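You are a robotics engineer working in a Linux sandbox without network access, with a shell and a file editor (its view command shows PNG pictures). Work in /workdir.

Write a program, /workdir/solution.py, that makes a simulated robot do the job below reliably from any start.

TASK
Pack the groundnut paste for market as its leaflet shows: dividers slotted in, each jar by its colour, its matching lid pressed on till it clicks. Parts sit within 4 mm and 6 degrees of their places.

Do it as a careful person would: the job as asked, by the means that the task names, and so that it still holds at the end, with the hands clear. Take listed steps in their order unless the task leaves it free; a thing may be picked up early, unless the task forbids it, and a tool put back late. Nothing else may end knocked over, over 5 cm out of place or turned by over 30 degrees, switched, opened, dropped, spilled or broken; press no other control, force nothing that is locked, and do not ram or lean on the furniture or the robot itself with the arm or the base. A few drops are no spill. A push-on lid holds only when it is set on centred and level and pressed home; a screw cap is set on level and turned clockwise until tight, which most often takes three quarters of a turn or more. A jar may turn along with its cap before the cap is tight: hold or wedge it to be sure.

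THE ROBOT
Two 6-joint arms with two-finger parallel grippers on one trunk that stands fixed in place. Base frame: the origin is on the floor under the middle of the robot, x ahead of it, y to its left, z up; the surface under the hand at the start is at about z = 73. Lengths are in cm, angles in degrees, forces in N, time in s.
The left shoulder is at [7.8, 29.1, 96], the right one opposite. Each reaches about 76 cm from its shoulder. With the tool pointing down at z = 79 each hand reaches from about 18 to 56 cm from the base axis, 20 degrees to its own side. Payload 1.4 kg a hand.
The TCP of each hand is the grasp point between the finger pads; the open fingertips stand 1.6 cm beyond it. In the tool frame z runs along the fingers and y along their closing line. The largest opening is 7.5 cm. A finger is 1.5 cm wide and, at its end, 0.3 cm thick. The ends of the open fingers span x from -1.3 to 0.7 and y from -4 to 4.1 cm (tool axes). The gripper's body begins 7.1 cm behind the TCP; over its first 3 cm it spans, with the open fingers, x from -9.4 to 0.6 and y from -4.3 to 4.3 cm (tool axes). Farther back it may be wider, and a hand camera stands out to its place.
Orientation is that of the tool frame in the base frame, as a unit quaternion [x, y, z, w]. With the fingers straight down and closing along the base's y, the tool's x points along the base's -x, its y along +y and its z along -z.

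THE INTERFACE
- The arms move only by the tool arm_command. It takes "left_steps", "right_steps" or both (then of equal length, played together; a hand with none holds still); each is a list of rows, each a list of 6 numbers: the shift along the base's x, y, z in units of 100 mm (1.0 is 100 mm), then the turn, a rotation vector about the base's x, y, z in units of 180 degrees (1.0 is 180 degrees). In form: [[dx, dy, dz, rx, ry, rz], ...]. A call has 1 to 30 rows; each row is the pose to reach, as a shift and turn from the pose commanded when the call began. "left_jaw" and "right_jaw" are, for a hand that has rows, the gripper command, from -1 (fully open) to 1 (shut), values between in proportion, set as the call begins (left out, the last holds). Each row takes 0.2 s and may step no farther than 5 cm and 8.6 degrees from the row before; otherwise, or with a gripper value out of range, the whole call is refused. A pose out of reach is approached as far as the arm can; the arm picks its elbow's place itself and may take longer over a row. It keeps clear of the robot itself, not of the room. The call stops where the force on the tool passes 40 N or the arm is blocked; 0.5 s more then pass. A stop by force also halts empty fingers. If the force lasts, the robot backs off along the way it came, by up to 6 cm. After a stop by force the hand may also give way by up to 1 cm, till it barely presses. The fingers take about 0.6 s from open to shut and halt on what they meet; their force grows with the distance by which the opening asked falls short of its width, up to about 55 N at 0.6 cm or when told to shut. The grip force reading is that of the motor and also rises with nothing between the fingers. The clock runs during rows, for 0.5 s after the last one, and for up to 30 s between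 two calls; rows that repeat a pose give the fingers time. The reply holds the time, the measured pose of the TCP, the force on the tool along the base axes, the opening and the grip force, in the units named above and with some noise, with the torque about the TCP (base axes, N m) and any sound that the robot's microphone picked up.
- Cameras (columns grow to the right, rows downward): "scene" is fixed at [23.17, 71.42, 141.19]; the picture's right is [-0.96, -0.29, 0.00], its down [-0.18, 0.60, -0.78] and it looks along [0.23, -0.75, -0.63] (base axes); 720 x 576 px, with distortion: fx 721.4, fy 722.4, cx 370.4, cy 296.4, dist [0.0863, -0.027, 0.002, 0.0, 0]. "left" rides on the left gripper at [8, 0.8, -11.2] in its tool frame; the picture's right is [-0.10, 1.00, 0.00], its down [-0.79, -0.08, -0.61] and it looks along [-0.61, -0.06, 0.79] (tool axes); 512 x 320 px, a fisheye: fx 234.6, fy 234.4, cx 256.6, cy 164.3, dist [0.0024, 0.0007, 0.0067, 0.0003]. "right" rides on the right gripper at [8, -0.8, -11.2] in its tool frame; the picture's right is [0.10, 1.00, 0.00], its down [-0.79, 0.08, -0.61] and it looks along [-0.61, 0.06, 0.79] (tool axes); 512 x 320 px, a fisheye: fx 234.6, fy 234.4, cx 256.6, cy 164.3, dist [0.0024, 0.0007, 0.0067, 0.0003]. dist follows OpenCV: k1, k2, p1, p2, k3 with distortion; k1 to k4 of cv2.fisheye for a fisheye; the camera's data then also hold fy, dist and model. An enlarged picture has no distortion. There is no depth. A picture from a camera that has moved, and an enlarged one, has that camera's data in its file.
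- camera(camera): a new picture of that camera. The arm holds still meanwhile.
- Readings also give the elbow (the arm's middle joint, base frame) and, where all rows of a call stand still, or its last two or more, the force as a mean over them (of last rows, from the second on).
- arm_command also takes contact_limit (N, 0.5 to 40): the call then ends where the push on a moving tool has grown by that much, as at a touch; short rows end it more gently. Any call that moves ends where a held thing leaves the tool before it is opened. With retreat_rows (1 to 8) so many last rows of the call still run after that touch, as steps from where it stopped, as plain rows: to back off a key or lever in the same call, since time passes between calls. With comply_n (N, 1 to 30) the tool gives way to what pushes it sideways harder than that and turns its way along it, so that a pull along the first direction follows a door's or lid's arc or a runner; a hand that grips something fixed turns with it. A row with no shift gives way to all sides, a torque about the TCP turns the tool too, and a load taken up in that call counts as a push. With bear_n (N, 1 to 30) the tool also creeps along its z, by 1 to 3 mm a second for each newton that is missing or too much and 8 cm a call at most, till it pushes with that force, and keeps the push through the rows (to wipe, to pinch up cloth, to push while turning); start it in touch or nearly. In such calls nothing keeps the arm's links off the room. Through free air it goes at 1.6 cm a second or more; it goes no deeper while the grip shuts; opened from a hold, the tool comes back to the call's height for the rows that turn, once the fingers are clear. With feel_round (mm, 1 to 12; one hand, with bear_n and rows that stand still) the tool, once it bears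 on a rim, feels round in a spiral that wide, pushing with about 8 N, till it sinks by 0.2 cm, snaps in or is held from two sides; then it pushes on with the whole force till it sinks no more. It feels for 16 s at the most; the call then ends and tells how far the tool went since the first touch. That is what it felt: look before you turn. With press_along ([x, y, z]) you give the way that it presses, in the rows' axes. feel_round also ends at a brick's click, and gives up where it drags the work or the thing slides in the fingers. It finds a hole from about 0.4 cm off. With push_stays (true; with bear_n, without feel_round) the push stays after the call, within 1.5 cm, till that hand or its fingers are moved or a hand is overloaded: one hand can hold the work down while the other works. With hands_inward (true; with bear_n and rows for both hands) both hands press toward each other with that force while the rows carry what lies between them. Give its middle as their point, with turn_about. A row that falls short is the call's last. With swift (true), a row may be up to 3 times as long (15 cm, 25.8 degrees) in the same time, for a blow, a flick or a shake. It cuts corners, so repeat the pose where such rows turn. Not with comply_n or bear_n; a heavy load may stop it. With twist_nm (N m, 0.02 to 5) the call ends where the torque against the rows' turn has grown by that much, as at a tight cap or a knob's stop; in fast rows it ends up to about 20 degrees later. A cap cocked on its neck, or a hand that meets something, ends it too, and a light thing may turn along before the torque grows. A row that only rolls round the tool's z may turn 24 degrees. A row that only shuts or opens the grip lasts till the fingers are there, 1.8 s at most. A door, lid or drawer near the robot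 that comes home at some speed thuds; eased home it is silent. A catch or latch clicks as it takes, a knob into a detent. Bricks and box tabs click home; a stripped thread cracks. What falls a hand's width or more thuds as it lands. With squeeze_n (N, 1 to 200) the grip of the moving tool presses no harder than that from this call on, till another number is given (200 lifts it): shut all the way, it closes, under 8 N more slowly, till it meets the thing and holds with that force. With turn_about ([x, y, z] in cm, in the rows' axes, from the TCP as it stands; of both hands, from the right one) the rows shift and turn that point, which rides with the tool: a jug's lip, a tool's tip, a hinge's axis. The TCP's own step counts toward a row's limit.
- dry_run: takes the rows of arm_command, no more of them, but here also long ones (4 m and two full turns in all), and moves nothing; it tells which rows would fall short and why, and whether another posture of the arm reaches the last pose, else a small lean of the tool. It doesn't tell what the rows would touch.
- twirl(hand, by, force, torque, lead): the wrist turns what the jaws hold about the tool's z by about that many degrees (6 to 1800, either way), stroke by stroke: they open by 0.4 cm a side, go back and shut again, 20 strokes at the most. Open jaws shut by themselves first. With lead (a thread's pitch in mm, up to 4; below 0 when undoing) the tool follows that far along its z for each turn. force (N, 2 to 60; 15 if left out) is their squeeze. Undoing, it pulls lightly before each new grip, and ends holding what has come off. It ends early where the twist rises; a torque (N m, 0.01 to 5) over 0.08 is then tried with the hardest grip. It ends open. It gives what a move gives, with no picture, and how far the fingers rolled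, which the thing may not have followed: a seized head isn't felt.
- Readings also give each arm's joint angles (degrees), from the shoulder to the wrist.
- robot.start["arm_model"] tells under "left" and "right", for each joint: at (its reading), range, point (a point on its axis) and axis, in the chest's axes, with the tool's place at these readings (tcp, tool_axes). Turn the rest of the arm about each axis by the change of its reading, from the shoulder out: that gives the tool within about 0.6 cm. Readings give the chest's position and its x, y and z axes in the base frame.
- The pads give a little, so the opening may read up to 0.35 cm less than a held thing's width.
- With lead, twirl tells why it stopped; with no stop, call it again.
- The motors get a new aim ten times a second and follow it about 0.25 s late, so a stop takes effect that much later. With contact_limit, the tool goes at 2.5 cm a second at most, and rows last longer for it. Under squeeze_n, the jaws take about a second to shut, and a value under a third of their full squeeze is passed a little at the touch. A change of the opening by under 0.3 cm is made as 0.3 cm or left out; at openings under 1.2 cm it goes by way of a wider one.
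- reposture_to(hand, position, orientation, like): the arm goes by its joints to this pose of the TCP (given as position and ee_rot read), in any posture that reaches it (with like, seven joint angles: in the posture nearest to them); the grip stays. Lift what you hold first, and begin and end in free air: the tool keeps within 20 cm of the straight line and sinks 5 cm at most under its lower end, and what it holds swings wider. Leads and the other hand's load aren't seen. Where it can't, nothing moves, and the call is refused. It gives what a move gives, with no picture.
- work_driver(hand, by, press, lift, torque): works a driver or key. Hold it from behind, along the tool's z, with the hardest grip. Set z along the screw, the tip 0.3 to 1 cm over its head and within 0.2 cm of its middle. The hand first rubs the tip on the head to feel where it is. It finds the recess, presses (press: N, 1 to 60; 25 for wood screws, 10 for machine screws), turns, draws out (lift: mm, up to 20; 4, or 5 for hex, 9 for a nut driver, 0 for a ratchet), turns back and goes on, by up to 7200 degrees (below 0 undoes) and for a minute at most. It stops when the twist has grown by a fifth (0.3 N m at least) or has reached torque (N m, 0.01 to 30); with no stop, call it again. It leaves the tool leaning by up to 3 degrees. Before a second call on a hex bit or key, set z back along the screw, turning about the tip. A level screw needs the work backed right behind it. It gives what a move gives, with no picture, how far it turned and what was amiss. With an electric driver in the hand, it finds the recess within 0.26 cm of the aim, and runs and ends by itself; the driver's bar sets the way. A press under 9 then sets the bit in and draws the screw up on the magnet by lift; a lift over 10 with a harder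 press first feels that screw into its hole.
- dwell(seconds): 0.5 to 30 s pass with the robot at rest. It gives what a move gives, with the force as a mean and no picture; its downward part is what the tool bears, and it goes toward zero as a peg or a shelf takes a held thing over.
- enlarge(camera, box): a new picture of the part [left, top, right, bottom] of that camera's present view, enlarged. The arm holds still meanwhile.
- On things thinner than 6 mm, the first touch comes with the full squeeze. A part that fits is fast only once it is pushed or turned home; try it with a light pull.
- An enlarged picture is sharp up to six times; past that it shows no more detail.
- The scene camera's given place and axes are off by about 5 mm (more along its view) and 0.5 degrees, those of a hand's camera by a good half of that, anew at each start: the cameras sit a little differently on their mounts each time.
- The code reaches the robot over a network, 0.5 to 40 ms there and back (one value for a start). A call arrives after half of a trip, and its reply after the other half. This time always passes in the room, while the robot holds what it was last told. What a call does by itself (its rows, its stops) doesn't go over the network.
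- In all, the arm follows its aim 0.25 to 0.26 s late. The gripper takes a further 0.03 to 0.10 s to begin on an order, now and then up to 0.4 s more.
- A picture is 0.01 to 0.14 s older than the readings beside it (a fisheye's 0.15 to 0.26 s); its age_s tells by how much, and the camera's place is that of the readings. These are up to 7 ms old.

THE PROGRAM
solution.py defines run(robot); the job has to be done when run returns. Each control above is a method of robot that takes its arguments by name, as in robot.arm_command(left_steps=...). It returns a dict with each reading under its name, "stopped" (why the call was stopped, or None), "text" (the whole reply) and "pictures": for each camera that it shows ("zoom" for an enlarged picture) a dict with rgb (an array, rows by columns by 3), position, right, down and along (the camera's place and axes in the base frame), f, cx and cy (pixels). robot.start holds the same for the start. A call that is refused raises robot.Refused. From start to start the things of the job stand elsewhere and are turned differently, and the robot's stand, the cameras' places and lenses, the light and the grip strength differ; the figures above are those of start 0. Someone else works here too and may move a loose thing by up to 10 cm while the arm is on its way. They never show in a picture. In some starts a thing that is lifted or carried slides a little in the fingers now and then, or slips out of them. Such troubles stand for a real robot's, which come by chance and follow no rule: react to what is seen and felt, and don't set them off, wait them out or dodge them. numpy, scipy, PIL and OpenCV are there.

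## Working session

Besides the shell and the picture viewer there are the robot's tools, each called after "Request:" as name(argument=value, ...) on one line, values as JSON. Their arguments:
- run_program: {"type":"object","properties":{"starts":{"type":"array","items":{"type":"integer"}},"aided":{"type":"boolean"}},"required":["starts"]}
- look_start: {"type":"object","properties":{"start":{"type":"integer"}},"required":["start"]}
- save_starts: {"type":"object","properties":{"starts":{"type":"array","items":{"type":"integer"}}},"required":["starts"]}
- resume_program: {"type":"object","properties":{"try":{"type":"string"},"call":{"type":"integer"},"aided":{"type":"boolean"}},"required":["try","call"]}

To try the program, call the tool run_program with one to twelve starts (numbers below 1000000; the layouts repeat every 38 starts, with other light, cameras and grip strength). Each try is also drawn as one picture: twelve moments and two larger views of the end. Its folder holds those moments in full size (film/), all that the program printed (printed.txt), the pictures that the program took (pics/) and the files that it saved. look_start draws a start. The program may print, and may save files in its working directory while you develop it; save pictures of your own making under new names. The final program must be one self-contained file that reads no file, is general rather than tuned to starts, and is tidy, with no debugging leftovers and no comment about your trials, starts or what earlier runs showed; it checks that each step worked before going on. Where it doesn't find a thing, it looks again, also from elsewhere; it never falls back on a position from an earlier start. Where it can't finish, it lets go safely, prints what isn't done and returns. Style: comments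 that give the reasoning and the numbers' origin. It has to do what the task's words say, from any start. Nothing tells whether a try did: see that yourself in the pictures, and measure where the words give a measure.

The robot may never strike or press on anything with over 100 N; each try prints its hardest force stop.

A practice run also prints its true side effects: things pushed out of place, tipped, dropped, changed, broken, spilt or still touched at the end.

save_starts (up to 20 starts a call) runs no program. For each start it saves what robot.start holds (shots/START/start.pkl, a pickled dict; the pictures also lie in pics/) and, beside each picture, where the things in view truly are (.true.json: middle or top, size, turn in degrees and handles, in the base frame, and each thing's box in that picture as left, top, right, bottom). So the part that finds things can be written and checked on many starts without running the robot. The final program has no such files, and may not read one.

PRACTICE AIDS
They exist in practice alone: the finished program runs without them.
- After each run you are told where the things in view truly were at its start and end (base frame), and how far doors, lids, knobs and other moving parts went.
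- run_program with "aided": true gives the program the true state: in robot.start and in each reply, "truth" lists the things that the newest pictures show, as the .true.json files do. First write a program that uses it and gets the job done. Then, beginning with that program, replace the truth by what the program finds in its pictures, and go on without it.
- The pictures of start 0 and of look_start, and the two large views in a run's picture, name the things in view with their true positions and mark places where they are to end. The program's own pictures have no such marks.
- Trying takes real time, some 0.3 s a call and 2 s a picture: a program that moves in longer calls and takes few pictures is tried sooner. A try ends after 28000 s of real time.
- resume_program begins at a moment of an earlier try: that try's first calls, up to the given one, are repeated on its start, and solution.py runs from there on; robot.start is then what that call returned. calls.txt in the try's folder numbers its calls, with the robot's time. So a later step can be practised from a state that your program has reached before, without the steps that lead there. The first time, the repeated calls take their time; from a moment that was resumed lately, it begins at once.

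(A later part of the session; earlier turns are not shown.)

```bash
cd /workdir/dev; ls; wc -l src/*.py; cat mk.sh; cat src/00_head.py src/10_geom.py src/20_shapes.py
```

```text
ab.py
c1.py
c2.py
c3.py
cal1.pkl
cal1.py
cal2.py
cal3.py
cam0.py
d1.py
dbg.py
dbg_old.py
drift.py
dry.py
e0.py
e1.py
e10.py
e11.py
e12.py
e13.py
e2.py
e20.pkl
e20.py
e21.py
e22.py
e23.pkl
e23.py
e24.py
e25.py
e3.py
e4.py
e5.py
e6.py
e7.py
e8.py
e9.py
ed.py
ex_base.py
ex_kin.py
fg1.py
fits.pkl
fs.py
geo1.py
geo2.py
ins.py
jl.py
jumps.py
k1.py
kin0.py
kin1.py
lg.py
lib.py
mk.sh
o1
o2
off.py
old_skills.py
ov.py
p.py
p1.py
r1.pkl
r2.pkl
r2.py
r3.py
r4.py
r5.py
r6.py
r7.py
r8.py
reach.out
reach.py
reach2.py
res.sh
rk.py
sc.py
sh.py
sm.py
src
src_bak1
src_bak2
src_bak3
src_bak4
src_bak5
src_bak6
sv0.py
sv1.py
sv2.py
sv3.py
sv3b.py
sv4.py
sv5.py
t1.py
t2.py
t3.py
t4.py
t5.py
t6.py
t7.py
t8.py
t_ed.py
t_f.py
t_hd.py
t_lf.py
top.py
top2.py
util.py
v
x_ab.py
x_e.py
x_e2.py
x_res.py
    21 src/00_head.py
   209 src/10_geom.py
   131 src/20_shapes.py
   258 src/30_vision.py
   108 src/35_search.py
   240 src/40_arm.py
   183 src/50_world.py
   183 src/60_plan.py
   258 src/70_survey.py
   357 src/80_skills.py
   243 src/85_fetch.py
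   156 src/90_job.py
  2347 total
#!/bin/bash
cd /workdir/dev; cat src/*.py "$@" > ../solution.py; python3 -m py_compile ../solution.py
"""Pack a market crate of groundnut paste as its leaflet shows.

The order is the leaflet's: the long divider, the two short ones, the red jars
along the red wall, the yellow jars along the yellow wall, the red lids, the
yellow lids.

The slots leave 1 mm of play, while the hands truly lie up to 1 cm and 6 degrees
from their readings. So the scene camera only gives a rough map, and every grasp
and every setting down is steered by the hand's own camera, which sees the held
part and its place in one picture. Lengths are in cm and angles in degrees.
"""
import contextlib
import copy
import itertools

import cv2
import numpy as np
from scipy.optimize import linear_sum_assignment
from scipy.spatial import ConvexHull
from scipy.spatial.transform import Rotation


# ---------------------------------------------------------------------------
# Rigid poses, as 4 x 4 matrices
# ---------------------------------------------------------------------------

UP = np.array([0.0, 0.0, 1.0])
inv, norm = np.linalg.inv, np.linalg.norm


def sin(angle):
    return np.sin(np.radians(angle))


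def cos(angle):
    return np.cos(np.radians(angle))


def wrap(angle):
    return (angle + 180.0) % 360.0 - 180.0


def bearing(v):
    return np.degrees(np.arctan2(v[1], v[0]))


def toward(angle):
    return np.array([cos(angle), sin(angle), 0.0])


def unit(v):
    return v / np.maximum(norm(v, axis=-1, keepdims=True), 1e-9)


def turn(axis, angle):
    """Rotation matrix about the x, y or z axis (0, 1 or 2)."""
    i, j = (axis + 1) % 3, (axis + 2) % 3
    R = np.eye(3)
    R[i, i] = R[j, j] = cos(angle)
    R[j, i] = sin(angle)
    R[i, j] = -R[j, i]
    return R


def rotation(vector):
    return Rotation.from_rotvec(vector, degrees=True).as_matrix()


def rotvec(R):
    return Rotation.from_matrix(R).as_rotvec(degrees=True)


def pose(p=(0, 0, 0), R=np.eye(3)):
    T = np.eye(4)
    T[:3, :3], T[:3, 3] = R, p
    return T


def flat(x, y, z, yaw=0.0):
    return pose((x, y, z), turn(2, yaw))


def apply(T, points):
    return np.asarray(points, float) @ T[:3, :3].T + T[:3, 3]


def shifted(T, shift):
    return pose(shift) @ T


def raised(T, height):
    return shifted(T, UP * height)


def yaw_of(T):
    return bearing(T[:3, 0])


def tilt_of(T):
    return np.degrees(np.arccos(np.clip(T[2, 2], -1, 1)))


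def twist(v, pivot):
    """The motion that turns by v[:3] about the pivot and shifts by v[3:]."""
    R = rotation(v[:3])
    return pose(pivot + v[3:] - R @ pivot, R)


def between(A, B, t):
    R = rotation(t * rotvec(B[:3, :3] @ A[:3, :3].T)) @ A[:3, :3]
    return pose(A[:3, 3] + t * (B[:3, 3] - A[:3, 3]), R)


def gap(A, B):
    """Distance and angle between two poses."""
    return norm(B[:3, 3] - A[:3, 3]), norm(rotvec(B[:3, :3] @ A[:3, :3].T))


def righting(axis):
    """The smallest rotation that sets this axis upright."""
    about = np.cross(axis, UP)
    return rotation(unit(about) * np.degrees(np.arctan2(norm(about), axis[2])))


# ---------------------------------------------------------------------------
# Solids: each can be hit by rays and can list points along its edges
# ---------------------------------------------------------------------------

EDGE_STEP = 0.45


class Block:
    """A convex solid with flat faces, whose edges are rounded by `bevel`.

    With a `seam` of 1 or -1 its top or bottom face joins another block without a visible edge.
    """

    def __init__(self, corners, stuff, bevel=0.0, seam=0):
        self.corners = np.array(corners, float)
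        self.stuff = self.top = stuff
        self.planes = np.unique(ConvexHull(self.corners).equations.round(6), axis=0)
        on = abs(self.corners @ self.planes[:, :3].T + self.planes[:, 3]) < 1e-4
        rows = []
        for a, b in itertools.combinations(range(len(self.corners)), 2):
            faces = self.planes[on[a] & on[b], :3]
            if len(faces) == 2 and faces[0] @ faces[1] < 0.9 and (faces[:, 2] * seam).max() < 0.9:
                span = self.corners[b] - self.corners[a]
                n = round(norm(span) / EDGE_STEP)
                # Only the short edges across a board tell where it ends, so they count threefold.
                spots = (np.arange(n) + 0.5) / n if n > 1 else (0.28, 0.5, 0.72)
                rows += [(self.corners[a] + span * spot, unit(span), *faces, np.full(3, bevel)) for spot in spots]
        self._edges = np.array(rows).transpose(1, 0, 2)

    def edges(self, eye):
        """Points, tangents, the normals of the two faces that meet there, and the rounding."""
        return self._edges

    def hit(self, eye, rays):
        """Distance along each ray to the solid (inf for a miss), and the normal there."""
        slope = rays @ self.planes[:, :3].T
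        slope[abs(slope) < 1e-9] = 1e-9
        t = -(self.planes[:, :3] @ eye + self.planes[:, 3]) / slope
        entries = np.where(slope < 0, t, -np.inf)
        enter, leave = entries.max(1), np.where(slope > 0, t, np.inf).min(1)
        return np.where((enter < leave) & (enter > 0), enter, np.inf), self.planes[entries.argmax(1), :3]

    def distance(self, points):
        return (points @ self.planes[:, :3].T + self.planes[:, 3]).max(1)


def box(xs, ys, zs, stuff, bevel=0.0, seam=0):
    return Block(list(itertools.product(xs, ys, zs)), stuff, bevel, seam)


class Drum:
    """An upright cylinder round the z axis."""

    def __init__(self, radius, zs, stuff, top=None, bevel=(0.0, 0.0)):
        self.radius, self.zs, self.stuff, self.top, self.bevel = radius, zs, stuff, top or stuff, bevel
        self.corners = np.array(list(itertools.product((-radius, radius), (-radius, radius), zs)))

    def edges(self, eye):
        around = np.array([toward(a) for a in np.arange(0, 360, 9)])
        rows = [(self.radius * n + z * UP, np.cross(UP, n), n, sign * UP, np.full(3, bevel))
                for z, sign, bevel in zip(self.zs, (-1, 1), self.bevel) for n in around]
        if norm(eye[:2]) > self.radius:
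            half = np.degrees(np.arccos(self.radius / norm(eye[:2])))
            count = round((self.zs[1] - self.zs[0]) / EDGE_STEP)
            for n in (toward(bearing(eye) + half), toward(bearing(eye) - half)):
                for i in range(count):
                    z = self.zs[0] + (self.zs[1] - self.zs[0]) * (i + 0.5) / count
                    rows.append((self.radius * n + z * UP, UP, n, n, np.zeros(3)))
        return np.array(rows).transpose(1, 0, 2)

    def hit(self, eye, rays):
        a = np.maximum((rays[:, :2] ** 2).sum(1), 1e-12)
        b = rays[:, :2] @ eye[:2]
        square = b * b - a * (eye[:2] @ eye[:2] - self.radius ** 2)
        root = np.sqrt(np.maximum(square, 0))
        climb = np.where(abs(rays[:, 2]) < 1e-9, 1e-9, rays[:, 2])
        caps = (np.array(self.zs)[:, None] - eye[2]) / climb
        side, cap = (-b - root) / a, caps.min(0)
        enter, leave = np.maximum(side, cap), np.minimum((-b + root) / a, caps.max(0))
        normal = np.where((cap > side)[:, None], -np.sign(climb)[:, None] * UP,
                          unit((eye + rays * side[:, None]) * [1, 1, 0]))
        return np.where((square > 0) & (enter < leave) & (enter > 0), enter, np.inf), normal

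    def distance(self, points):
        return np.maximum(norm(points[:, :2], axis=1) - self.radius,
                          np.maximum(self.zs[0] - points[:, 2], points[:, 2] - self.zs[1]))


class Placed:
    """A solid in another pose, all in the stuff of its top."""

    def __init__(self, T, solid):
        self.T, self.solid, self.corners = T, solid, apply(T, solid.corners)
        self.stuff = self.top = solid.top

    def edges(self, eye):
        points, *directions, bevel = self.solid.edges(apply(inv(self.T), eye))
        return apply(self.T, points), *(direction @ self.T[:3, :3].T for direction in directions), bevel

    def hit(self, eye, rays):
        far, normal = self.solid.hit(apply(inv(self.T), eye), rays @ self.T[:3, :3])
        return far, normal @ self.T[:3, :3].T

    def distance(self, points):
        return self.solid.distance(apply(inv(self.T), points))


# ---------------------------------------------------------------------------
# The things of the job. Their sizes were measured in enlarged pictures.
# ---------------------------------------------------------------------------

TABLE = 73.0
# The crate: x runs along it, y toward its red wall, z up from the table.
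CRATE_X, CRATE_Y, RIM = 10.7, 7.4, 4.6
WALL, LINER, FLOOR, SLOT = 0.6, 0.5, 0.8, 0.8
CROSS_X = 3.3           # the short dividers' slots lie this far from the middle
CELL_X, CELL_Y = 6.6, 3.3
# Dividers: x runs along them, z up from their lower edge.
LONG, SHORT, BOARD, BOARD_H = 20.0, 13.4, 0.6, 3.6
LENGTH = {"long": LONG, "short": SHORT}
RACK_PITCH, RACK_FLOOR = 4.2, 0.8
JAR_R, JAR_H, NECK_R, FOIL_R, SHOULDER, LABEL = 2.7, 6.2, 2.35, 2.17, 4.95, (1.3, 4.55)
LID_R, LID_H = 2.7, 1.6
# A fallen jar: x runs toward its mouth, z up from what it lies on. This is the jar's own frame in that one.
LYING = pose((-JAR_H / 2, 0, JAR_R), turn(1, 90))
LID_SEAT = 5.0          # a lid that is home has its lower edge at the jar's shoulder
# The leaflet is an A3 sheet that leans back by 30 degrees; x runs away from the robot.
LEAFLET_Y, LEAFLET_BACK, LEAFLET_H = 21.0, 15.0, 26.0
# The arms stand on a slab; dry runs gave its front and its top, and how wide a berth a shoulder needs.
SLAB_X, SLAB_Z, SHOULDER_R = 16.7, 84.7, 7.0

# Each stuff's colour as log(R/G) and log(G/B): these hardly change with the
# light, and only the difference between two stuffs is ever used.
STUFFS = {
    "table": (0.28, 0.10), "wood": (0.30, 0.35), "pale": (0.20, 0.30), "red": (1.15, -0.15),
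    "yellow": (0.25, 1.45), "paste": (0.48, 0.75), "foil": (0.0, -0.15), "dark": (0.0, -0.15),
    "paper": (0.0, -0.1), "hidden": (0.0, 0.0),
}
STUFF_ID = {name: i for i, name in enumerate(STUFFS)}
CHROMA = np.array(list(STUFFS.values()))


def crate_shape():
    x, y, zs = CRATE_X - WALL, CRATE_Y - WALL, (FLOOR, RIM)
    parts = [box((-CRATE_X, CRATE_X), (-CRATE_Y, CRATE_Y), (0, FLOOR), "wood", 0.05)]
    for s, paint in ((1, "red"), (-1, "yellow")):
        parts.append(box((-CRATE_X, CRATE_X), (s * y, s * CRATE_Y), zs, paint, 0.05))
        parts.append(box((s * x, s * CRATE_X), (-y, y), zs, "wood", 0.05))
        for xs in ((-x, -CROSS_X - SLOT / 2), (-CROSS_X + SLOT / 2, CROSS_X - SLOT / 2), (CROSS_X + SLOT / 2, x)):
            parts.append(box(xs, (s * (y - LINER), s * y), zs, "wood", 0.1))
        for ys in ((LINER - y, -SLOT / 2), (SLOT / 2, y - LINER)):
            parts.append(box((s * (x - LINER), s * x), ys, zs, "wood", 0.1))
    return parts


def divider_shape(length, stuff="pale"):
    """The long one is notched twice from above, a short one once from below."""
    ys, half, end = (-BOARD / 2, BOARD / 2), BOARD_H / 2, length / 2
    notches, whole, cut, side = ((-CROSS_X, CROSS_X), (0, half), (half, BOARD_H), 1) if length == LONG else \
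        ((0,), (half, BOARD_H), (0, half), -1)
    stops = [-end] + [x + s * SLOT / 2 for x in notches for s in (-1, 1)] + [end]
    teeth = [box(xs, ys, cut, stuff, seam=-side) for xs in zip(stops[::2], stops[1::2])]
    return [box((-end, end), ys, whole, stuff, seam=side)] + teeth


def jar_shape(colour):
    return [Drum(JAR_R, (0, LABEL[0]), "paste", bevel=(0.15, 0)), Drum(JAR_R, LABEL, colour),
            Drum(JAR_R, (LABEL[1], SHOULDER), "paste", bevel=(0, 0.2)),
            Drum(NECK_R, (SHOULDER, JAR_H - 0.01), "paste", bevel=(0, 0.2)),
            Drum(FOIL_R, (JAR_H - 0.01, JAR_H), "paste", "foil")]


def lid_shape(colour):
    return [Drum(LID_R, (0, LID_H), colour, bevel=(0.05, 0.1))]


def capped_shape(colour):
    return jar_shape(colour)[:3] + [Drum(LID_R, (LID_SEAT, LID_SEAT + LID_H), colour, bevel=(0.05, 0.1))]


def rack_shape():
    rails = [box((-5, 5), (k * RACK_PITCH + s * 0.4, k * RACK_PITCH + s * 0.9), (RACK_FLOOR, 1.8), "table")
             for k in (-1, 0, 1) for s in (-1, 1)]
    return [box((-5, 5), (-5.5, 5.5), (0, RACK_FLOOR), "table")] + rails


CRATE = crate_shape()
SLAB_MASK = box((0, SLAB_X + 0.6), (-60, 60), (TABLE, SLAB_Z), "hidden")
LEAFLET = [Block([(x, s * LEAFLET_Y, z) for x, z in ((0, 0), (LEAFLET_BACK, 0), (LEAFLET_BACK, LEAFLET_H))
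                  for s in (-1, 1)], "paper")]
SHAPES = {"crate": lambda _: CRATE, "leaflet": lambda _: LEAFLET, "rack": lambda _: rack_shape(),
          "long": lambda _: divider_shape(LONG), "short": lambda _: divider_shape(SHORT),
          "jar": jar_shape, "lid": lid_shape, "capped": capped_shape,
          "fallen": lambda colour: [Placed(LYING, solid) for solid in jar_shape(colour)],
          # Only for planning: a piece of the crate's wall, and the room that all jars will take up.
          "wall": lambda _: [], "load": lambda _: []}
ROUND = ("jar", "lid", "capped")
# Plainer solids, for keeping clear of things.
HULLS = {
    "crate": [box((-CRATE_X, CRATE_X), (-CRATE_Y, CRATE_Y), (0, FLOOR), "wood")]
    + [box((-CRATE_X, CRATE_X), (s * CRATE_Y, s * (CRATE_Y - WALL - LINER)), (0, RIM), "wood") for s in (-1, 1)]
    + [box((s * CRATE_X, s * (CRATE_X - WALL - LINER)), (-CRATE_Y, CRATE_Y), (0, RIM), "wood") for s in (-1, 1)],
    "leaflet": LEAFLET,
    "rack": [box((-5, 5), (-5.5, 5.5), (0, 1.8), "wood")],
    "long": [box((-LONG / 2, LONG / 2), (-BOARD / 2, BOARD / 2), (0, BOARD_H), "pale")],
    "short": [box((-SHORT / 2, SHORT / 2), (-BOARD / 2, BOARD / 2), (0, BOARD_H), "pale")],
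    "jar": [Drum(JAR_R, (0, JAR_H), "paste")],
    "fallen": [Placed(LYING, Drum(JAR_R, (0, JAR_H), "paste"))],
    "lid": [Drum(LID_R, (0, LID_H), "paste")],
    "capped": [Drum(JAR_R, (0, LID_SEAT + LID_H), "paste")],
    "wall": [box((-1, 1), (-0.5, 0.5), (0, RIM), "wood")],
    "load": [box((-CELL_X - JAR_R, CELL_X + JAR_R), (-CELL_Y - JAR_R, CELL_Y + JAR_R), (0, FLOOR + LID_SEAT + LID_H), "paste")],
}


def finger_shape(side, stuff, grow=0.0):
    """A finger in tool axes with its pad on the plane y = 0, as a tip and a root.

    Each level gives z, the far end of the finger along x, and its thickness. A mask
    is grown all round, except for the gap through which a divider's far end shows.
    """
    levels = [(1.55, -0.4, 0.25, -1), (-1.3, -3.1, 0.8, 0), (-5.3, -8.0, 2.4, 2.7), (-6.4, -9.2, 2.4, 2.7)]
    rings = [[(x, side * y, z + (grow if z > 0 else 0)) for x in (0.65 + grow, back - grow) for y in (inner * grow, thick + grow)]
             for z, back, thick, inner in levels]
    return [Block(rings[0] + rings[1], stuff), Block(rings[1] + rings[2] + rings[3], stuff)]


PINCH = (0.0, 0.0, 0.8)     # where the pads meet what they hold
FINGERS = {side: finger_shape(side, "dark") for side in (-1, 1)}
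FINGER_MASKS = {side: finger_shape(side, "hidden", 0.15) for side in (-1, 1)}
PALM_MASK = [box((-9.4, 0.9), (-6.4, 6.4), (-25, -6.0), "hidden")]


def hand_mask(tool, opening):
    """The bodies by which a hand hides things from its own camera."""
    return [(tool, PALM_MASK)] + [(tool @ pose((0, s * opening / 2, 0)), FINGER_MASKS[s]) for s in (-1, 1)]
```

```bash
cd /workdir/dev; cat src/30_vision.py src/35_search.py
```

```text
# ---------------------------------------------------------------------------
# Fitting solids to pictures
# ---------------------------------------------------------------------------

class View:
    """A picture with its camera's pose (x right, y down, z along)."""

    def __init__(self, picture):
        axes = np.array([picture["right"], picture["down"], picture["along"]], float).T
        self.T = pose(picture["position"], Rotation.from_matrix(axes).as_matrix())
        self.f = np.array([picture["f"], picture.get("fy", picture["f"])], float)
        self.centre = np.array([picture["cx"], picture["cy"]], float)
        self.dist, self.model = picture.get("dist"), picture.get("model")
        self.rgb = cv2.GaussianBlur(np.asarray(picture["rgb"], np.float32), (0, 0), 0.7)
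        self.size = np.array(self.rgb.shape[1::-1])
        # Of a hand's camera: the arm's joint readings, and the bodies of the hand.
        self.joints, self.hand = None, []

    def project(self, points):
        """Pixels of points of the base frame; those behind the camera land far outside."""
        Y = apply(inv(self.T), points)
        xy = Y[..., :2] / np.maximum(Y[..., 2:], 0.05)
        r2 = np.minimum((xy ** 2).sum(-1, keepdims=True), 400)
        if self.model == "fisheye":
            angle = np.arctan(np.sqrt(r2))
            xy = unit(xy) * angle * (1 + sum(k * angle ** (2 * i + 2) for i, k in enumerate(self.dist)))
        elif self.dist is not None:
            k1, k2, p1, p2, k3 = self.dist
            r2, x, y = np.minimum(r2, 1), xy[..., :1], xy[..., 1:]
            xy = xy * (1 + k1 * r2 + k2 * r2 ** 2 + k3 * r2 ** 3) + np.concatenate(
                [2 * p1 * x * y + p2 * (r2 + 2 * x * x), p1 * (r2 + 2 * y * y) + 2 * p2 * x * y], -1)
        return np.where(Y[..., 2:] > 0.5, xy * self.f + self.centre, -1e4)

    def carried(self, tool, bodies):
        """This view in the frame of the tool that took it, with the bodies that then stood round."""
        view = copy.copy(self)
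        view.T, view.hand = inv(tool) @ self.T, [(inv(tool) @ T, solids) for T, solids in self.hand + bodies]
        return view

    def inside(self, pixels, margin=0):
        return ((pixels >= margin) & (pixels <= self.size - 1 - margin)).all(-1)


def sample(image, pixels):
    """The image's values at an array of pixels (any shape, x and y last)."""
    flat_pixels = pixels.reshape(-1, 2).astype(np.float32)
    # cv2.remap takes maps of under 32767 rows and columns, so they are folded.
    padded = np.zeros((-(-len(flat_pixels) // 1024) * 1024, 2), np.float32)
    padded[:len(flat_pixels)] = flat_pixels
    values = cv2.remap(image, padded.reshape(-1, 1024, 2), None, cv2.INTER_LINEAR, borderMode=cv2.BORDER_REPLICATE)
    return values.reshape(len(padded), -1)[:len(flat_pixels)].reshape(pixels.shape[:-1] + image.shape[2:])


def features(rgb):
    """Log brightness and the two log colour ratios; the 8 calms the grain of dark pixels."""
    r, g, b = np.moveaxis(np.log(rgb + 8.0), -1, 0)
    return np.stack([(r + g) / 2, r - g, g - b], -1)


def cast(scene, eye, rays):
    """What each ray meets first in a scene of (pose, solids): distance, stuff, normal, index of the body."""
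    far = np.full(len(rays), np.inf)
    stuff, normal, body = np.zeros(len(rays), int), np.tile(UP, (len(rays), 1)), np.full(len(rays), -1)
    for index, (T, solids) in enumerate(scene):
        local_eye, local_rays = apply(inv(T), eye), rays @ T[:3, :3]
        for solid in solids:
            t, n = solid.hit(local_eye, local_rays)
            nearer = t < far
            if nearer.any():
                far[nearer], normal[nearer], body[nearer] = t[nearer], n[nearer] @ T[:3, :3].T, index
                stuff[nearer] = np.where(n[nearer, 2] > 0.9, STUFF_ID[solid.top], STUFF_ID[solid.stuff])
    return far, stuff, normal, body


class Outline:
    """The edges of some bodies that a view should show, and the change of colour across each."""

    def __init__(self, view, bodies, others):
        eye = view.T[:3, 3]
        points, tangents, outward = [], [], []
        for T, solids in bodies:
            local_eye = apply(inv(T), eye)
            for solid in solids:
                X, t, n1, n2, bevel = solid.edges(local_eye)
                sight = unit(X - local_eye)
                front1, front2 = (n1 * sight).sum(1) < 1e-3, (n2 * sight).sum(1) < 1e-3
                # A rounded edge shows where the line of sight grazes it or, seen
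                # from the front, in the middle of its rounding.
                out = unit(np.cross(sight, t))
                out *= np.sign((out * (n1 + n2)).sum(1))[:, None]
                out = np.where((front1 & front2)[:, None], unit(n1 + n2), out)
                X, corner = X + bevel * (out - n1 - n2), X + 0.02 * (n1 + n2)
                points.append(apply(T, X[front1 | front2]))
                tangents.append(t[front1 | front2] @ T[:3, :3].T)
                outward.append(apply(T, corner[front1 | front2]))
        X, t, corner = np.vstack(points), np.vstack(tangents), np.vstack(outward)
        scene = list(bodies) + list(others) + view.hand
        keep = np.flatnonzero(view.inside(view.project(X), 4))
        keep = keep[cast(scene, eye, unit(corner[keep] - eye))[0] > norm(corner[keep] - eye, axis=1) - 0.2]
        # Coinciding edges of touching solids count once.
        keep = keep[np.unique(np.round(np.c_[X[keep] / 0.12, abs(t[keep]) * 2]), axis=0, return_index=True)[1]]
        X, t = X[keep], t[keep]
        depth = norm(X - eye, axis=1)
        across = np.cross(unit(X - eye), t)
        slant = norm(across, axis=1)
        aside = unit(across) * np.maximum(0.09, 1.5 * depth / view.f[0])[:, None]
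        (far_a, stuff_a, normal_a, body_a), (far_b, stuff_b, normal_b, body_b) = (
            cast(scene, eye, unit(X + s * aside - eye)) for s in (-1, 1))
        own = ((body_a >= 0) & (body_a < len(bodies))) | ((body_b >= 0) & (body_b < len(bodies)))
        with np.errstate(invalid="ignore"):
            differs = (stuff_a != stuff_b) | ((normal_a * normal_b).sum(1) < 0.6) | (abs(far_a - far_b) > 1.5)
        keep = (own & differs & (np.minimum(far_a, far_b) > depth - 2.0) & (slant > 0.2)
                & (stuff_a != STUFF_ID["hidden"]) & (stuff_b != STUFF_ID["hidden"]))
        self.view, self.points, self.tangents, self.aside = view, X[keep], t[keep], aside[keep]
        self.step = CHROMA[stuff_b[keep]] - CHROMA[stuff_a[keep]]
        self.coloured = norm(self.step, axis=1) > 0.4
        # Bare wood is brighter than the table and the fingers; elsewhere the sign is unknown.
        light = [np.isin(s[keep], (STUFF_ID["pale"], STUFF_ID["wood"])) for s in (stuff_a, stuff_b)]
        pale_top = [(s[keep] == STUFF_ID["pale"]) & (n[keep, 2] > 0.8) for s, n in ((stuff_a, normal_a), (stuff_b, normal_b))]
        dark = [s[keep] == STUFF_ID["dark"] for s in (stuff_a, stuff_b)]
        self.sign = np.sign(pale_top[1] * 1.0 - pale_top[0] + (light[1] & dark[0]) - (light[0] & dark[1]))

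    def linearise(self, motion, pivot):
        """Pixels, edge normals, edge lengths and the pixels' change with a further twist."""
        X = apply(motion, self.points)
        pixels = self.view.project(X)
        along = self.view.project(X + self.tangents @ motion[:3, :3].T * 0.05) - pixels
        normals = unit(along[:, ::-1] * [-1, 1])
        normals *= np.sign(((self.view.project(X + self.aside) - pixels) * normals).sum(1))[:, None]
        change = np.stack([(self.view.project(apply(twist(e * 0.01, pivot), X)) - pixels) / 0.01 for e in np.eye(6)], -1)
        return pixels, normals, norm(along, axis=1) * EDGE_STEP / 0.05, change

    def match(self, jump):
        """How well a jump of features (..., edges, 3) suits each edge, from 0 to 1."""
        size = np.maximum((self.step ** 2).sum(1), 1e-6)
        by_colour = np.clip((jump[..., 1:] * self.step).sum(-1) / size / 0.5, 0, 1)
        contrast = np.where(self.sign == 0, norm(jump, axis=-1), jump[..., 0] * self.sign)
        return np.where(self.coloured, by_colour, np.clip(contrast / 0.3, 0, 1) * np.where(self.sign == 0, 0.4, 0.7))

    def peaks(self, pixels, normals, lengths, reach):
        """The four best steps of colour across each edge within reach: offsets (px) and weights."""
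        offsets = np.arange(-reach - 3, reach + 4)
        along = normals[:, ::-1] * [-1, 1] * np.minimum(lengths, 14)[:, None]
        grid = (pixels[:, None, None] + offsets[:, None, None] * normals[:, None, None]
                + np.linspace(-0.4, 0.4, 5)[:, None] * along[:, None, None])
        profile = sample(self.view.rgb, grid).mean(2)
        slope = norm(profile[:, 2:] - profile[:, :-2], axis=-1)[:, 1:-1]
        before, here, after = slope[:, :-2], slope[:, 1:-1], slope[:, 2:]
        tone = features(profile)
        weight = self.match((tone[:, 5:-1] - tone[:, 1:-5]).transpose(1, 0, 2)).T
        weight = weight * ((here >= before) & (here > after)) * self.view.inside(grid[:, 3:-3, 2], 2)
        exact = offsets[3:-3] + np.clip(0.5 * (after - before) / np.maximum(2 * here - before - after, 1e-6), -0.5, 0.5)
        best = np.argsort(-weight, 1)[:, :4]
        return np.take_along_axis(exact, best, 1), np.take_along_axis(weight, best, 1)


class Fit:
    """Finds the common motion of some bodies that lays their edges on those in the views.

    The motion is a twist about the pivot. `spread` (6 x k) holds its independent
    standard deviations as columns, so a fit can be tied to a plane or an axis.
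    `others` are bodies that stay put and only hide things or lie behind them.
    """

    def __init__(self, views, bodies, others, pivot, spread, seed=0):
        self.views, self.bodies, self.others, self.pivot, self.spread = views, bodies, others, pivot, spread
        self.z = np.zeros(spread.shape[1])      # the motion, in units of the spread's columns
        self.cov = np.eye(len(self.z))
        self.score, self.count = 0.0, 0         # the share and the number of the edge pieces that were found
        self._search(np.random.default_rng(seed))
        for reach in (7, 4):
            self._refine(reach)

    @property
    def motion(self):
        return twist(self.spread @ self.z, self.pivot)

    def _outlines(self):
        moved = [(self.motion @ T, solids) for T, solids in self.bodies]
        return [o for o in (Outline(view, moved, self.others) for view in self.views) if len(o.points)]

    def _linearise(self, outline):
        pixels, normals, lengths, change = outline.linearise(np.eye(4), self.pivot + (self.spread @ self.z)[3:])
        return pixels, normals, lengths, change @ self.spread

    def _search(self, rng):
        """Cross-entropy search: draw motions, keep the best, and look at ever finer detail."""
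        root = np.eye(len(self.z)) * 1.3
        tones = {id(view): features(view.rgb) for view in self.views}
        for stage in range(9):
            if stage % 3 == 0:
                start = self.z
                found = [(o, *self._linearise(o)) for o in self._outlines()]
            if not found:
                return
            draws = self.z + rng.standard_normal((400, len(self.z))) @ root.T
            draws[0] = self.z
            total, edges = np.zeros(len(draws)), 0
            for outline, pixels, normals, _, change in found:
                scatter = np.median(norm(np.einsum("ni,nij->nj", normals, change) @ root, axis=1))
                width = float(np.clip(scatter * 0.35, 1.5, 7))
                tone = cv2.GaussianBlur(tones[id(outline.view)], (0, 0), width * 0.6)
                at = pixels + (change @ (draws - start).T).transpose(2, 0, 1)
                jump = sample(tone, at + width * normals) - sample(tone, at - width * normals)
                total += (outline.match(jump) * outline.view.inside(at)).sum(1)
                edges += len(pixels)
            total = total / edges - 0.002 * (draws ** 2).sum(1)
            best = draws[np.argsort(-total)[:30]]
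            self.z = best[:12].mean(0)
            root = np.linalg.cholesky(0.8 * np.atleast_2d(np.cov(best.T)) + 0.2 * root @ root.T)

    def _refine(self, reach):
        """Least squares on the nearest suitable steps of colour, with a window that narrows."""
        rows, offsets, weights, ideal = [], [], [], []
        for outline in self._outlines():
            pixels, normals, lengths, change = self._linearise(outline)
            offset, weight = outline.peaks(pixels, normals, lengths, reach)
            rows.append(np.einsum("ni,nij->nj", normals, change))
            offsets.append(offset)
            weights.append(weight)
            ideal.append(np.where(outline.coloured, 1.0, np.where(outline.sign == 0, 0.4, 0.7)))
        if not rows:
            self.score, self.count = 0.0, 0
            return
        J, offset, weight, ideal = np.vstack(rows), np.vstack(offsets), np.vstack(weights), np.concatenate(ideal)
        step = np.zeros(len(self.z))
        for window in np.geomspace(reach / 2, 0.9, 8):
            miss = offset - (J @ step)[:, None]
            share = weight * np.exp(-0.5 * (miss / window) ** 2)
            trust = share.max(1) * share.sum(1) / (share.sum(1) + 0.05) / max(window, 1.2) ** 2
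            target = (share * offset).sum(1) / np.maximum(share.sum(1), 1e-9)
            info = J.T @ (J * trust[:, None]) + np.eye(len(self.z))
            step = np.linalg.solve(info, J.T @ (trust * target) - self.z)
        self.z, self.cov = self.z + step, inv(info)
        found = (weight * (abs(offset - (J @ step)[:, None]) < 1.6)).max(1)
        self.score, self.count = found.sum() / (ideal.sum() + 2), int((found > 0.2).sum())


def spread(turns, shifts):
    """Independent deviations about and along the base's axes, as columns; zeros are left out."""
    columns = np.diag(np.r_[np.broadcast_to(turns, 3), np.broadcast_to(shifts, 3)].astype(float))
    return columns[:, columns.any(0)]


def best_fit(views, bodies, others, pivot, spreads, enough):
    """Fits within ever wider spreads until the score is enough. Gives the best fit and its spread's index.

    Too narrow a spread may lay the edges on neighbouring ones, which shows as a
    middling score or as a motion of many standard deviations.
    """
    ranked = []
    for index, columns in enumerate(spreads):
        fit = Fit(views, bodies, others, pivot, columns, index)
        ranked.append((fit.score - 0.004 * max(0, fit.z @ fit.z - 9) - 0.02 * index, fit, index))
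        if ranked[-1][0] > enough:
            break
    return max(ranked, key=lambda entry: entry[0])[1:]


# ---------------------------------------------------------------------------
# Searching the whole bench for likely places, which a fit then has to confirm
# ---------------------------------------------------------------------------

GRID = 0.4
# All of the table that an arm can reach, and a little more.
GROUND = np.dstack(np.meshgrid(np.arange(10, 90, GRID), np.arange(-52, 52, GRID), [TABLE], indexing="ij"))


def strip(first, last, y):
    return [(x, y) for x in np.arange(first, last + 0.01, GRID)]


def rings(*radii):
    return [radius * toward(a)[:2] for radius in radii for a in range(0, 360, 15)]


def signs(thing, *load):
    """What a thing looks like from above: (look, height, spots, the share of them that must look so)."""
    kind, colour = thing.kind, thing.colour
    if kind in ("lid", "capped"):
        return [(colour, thing.height, rings(0.8, 1.6, 2.3), 1.0), ("not " + colour, thing.height, rings(3.3), 0.7)]
    if kind == "jar":
        # Rays to the plane of the label's lower edge cross the label on the near side only.
        return [("grey", JAR_H, rings(0.7, 1.3, 1.8), 1.0), ("not grey", JAR_H, rings(2.7), 1.0),
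                (colour, LABEL[0] + 0.3, rings(1.7, 2.4), 0.3)]
    if kind == "fallen":
        # The upper side of its label, which is lettered, between the paste at both ends.
        top, across = thing.T[2, 3] - TABLE + 2 * JAR_R - 0.3, np.linspace(-1.6, 1.6, 5)
        return [(colour, top, [spot for y in across for spot in strip(-1.2, 1.2, y)], 0.8),
                ("not " + colour, top, [(x, y / 2) for x in (-2.8, 2.8) for y in across], 0.9)]
    if kind == "crate":
        x, y = CRATE_X - 0.5, CRATE_Y - WALL / 2
        return [("near red", RIM, strip(-x, x, y), 1.0), ("near yellow", RIM, strip(-x, x, -y), 1.0),
                ("not near red", RIM, strip(-x - 4, -x - 2, y) + strip(x + 2, x + 4, y) + strip(-x, x, y - 3), 1.0),
                ("not near yellow", RIM, strip(-x, x, 3 - y) + strip(-x, x, -y - 5), 1.0)]
    if kind == "leaflet":
        edge = [(0, y) for y in np.arange(-LEAFLET_Y, LEAFLET_Y, GRID)]
        beyond = [(0.6, s * (LEAFLET_Y + y)) for s in (-1, 1) for y in (0.8, 1.2, 1.6)]
        return [("paper", 0.3, np.add(edge, (0.6, 0)), 1.0), ("not paper", 0, np.add(edge, (-0.6, 0)), 1.0),
                ("not paper", 0.3, beyond, 1.0)]
    # A rack shows by the top edges of the dividers in it.
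    top, edges, beside = RACK_FLOOR + BOARD_H, [], []
    for divider in load:
        half, y = LENGTH[divider.kind] / 2 - 0.3, (inv(thing.T) @ divider.T)[1, 3]
        edges.append(("near pale", top, strip(-half, half, y), 1.0))
        beside += strip(-half, half, y + 1.4) + strip(-half, half, y - 1.4)
        edges.append(("not pale", top, [(s * (half + x), y) for s in (-1, 1) for x in (1.5, 3.0)], 0.7))
    return edges + [("not pale", top, beside, 0.45)]


class Overview:
    """Lays a view onto level planes and slides the signs of a thing over them."""

    def __init__(self, view):
        self.view = view
        # Colours are judged against the table's, which takes out the light and the camera's cast.
        tone, pixels = features(view.rgb), view.project(GROUND[30:140:3, 40:220:3])
        ground = sample(tone, pixels[view.inside(pixels)])
        ground = ground[ground[:, 1] > 0.1]
        light, red, yellow = np.moveaxis(tone - (np.median(ground, 0) if len(ground) else 0), -1, 0)

        def over(value, low, high):
            return np.clip((value - low) / (high - low), 0, 1).astype(np.float32)

        # The limits lie halfway between the colours measured on the table and on each stuff.
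        grey = over(-red, 0.07, 0.17) * over(-yellow, 0.03, 0.15)
        # In the robot's shadow a board is still a thin line that is lighter than what lies beside it.
        lighter = np.maximum(light, cv2.morphologyEx(light, cv2.MORPH_TOPHAT, np.ones((9, 9))) * 1.2)
        self.looks = {"red": over(red, 0.2, 0.4) * over(-yellow, -0.4, -0.2), "yellow": over(yellow, 0.35, 0.6),
                      "grey": grey, "paper": grey * over(light, 0.3, 0.6),
                      "pale": over(lighter, 0.3, 0.55) * over(yellow, -0.15, -0.05) * over(-yellow, -0.7, -0.5)}

    def layer(self, look, height):
        pixels = self.view.project(GROUND + height * UP)
        words = look.split()
        layer = sample(self.looks[words[-1]], pixels) * self.view.inside(pixels)
        if "near" in words:
            layer = cv2.dilate(layer, np.ones((3, 3)))
        return 1 - layer if "not" in words else layer

    def propose(self, family):
        """The likeliest poses of the first of these things, best first, as (likeness, pose)."""
        kind = family[0].kind
        groups = [(self.layer(look, height), np.array(spots), share) for look, height, spots, share in signs(*family)]
        yaws = {"leaflet": range(-8, 9), "fallen": range(0, 180, 10)}.get(kind, (0,) if kind in ROUND else range(-180, 180, 4))
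        best, best_yaw = np.zeros(GROUND.shape[:2], np.float32), np.zeros(GROUND.shape[:2])
        for yaw in yaws:
            likeness = 1.0
            for layer, spots, share in groups:
                cells = np.rint(spots @ turn(2, yaw)[:2, :2].T / GRID).astype(int)
                reach = abs(cells).max()
                kernel = np.zeros((2 * reach + 1,) * 2, np.float32)
                np.add.at(kernel, tuple((cells + reach).T), 1 / len(cells))
                likeness = likeness * np.minimum(cv2.filter2D(layer, -1, kernel, borderType=cv2.BORDER_CONSTANT) / share, 1)
            best_yaw[likeness > best] = yaw
            best = np.maximum(best, likeness)
        found = []
        while len(found) < 6 and best.max() > 0.25:
            spot = GROUND.reshape(-1, 3)[best.argmax()]
            away = norm(GROUND - spot, axis=-1)
            # The middle of a flat peak.
            peak = GROUND[(away < 1.5) & (best > 0.95 * best.max())].mean(0)
            found.append((best.max(), flat(*peak[:2], family[0].T[2, 3], best_yaw.flat[best.argmax()])))
            best[away < 3.5] = 0
        return found
```

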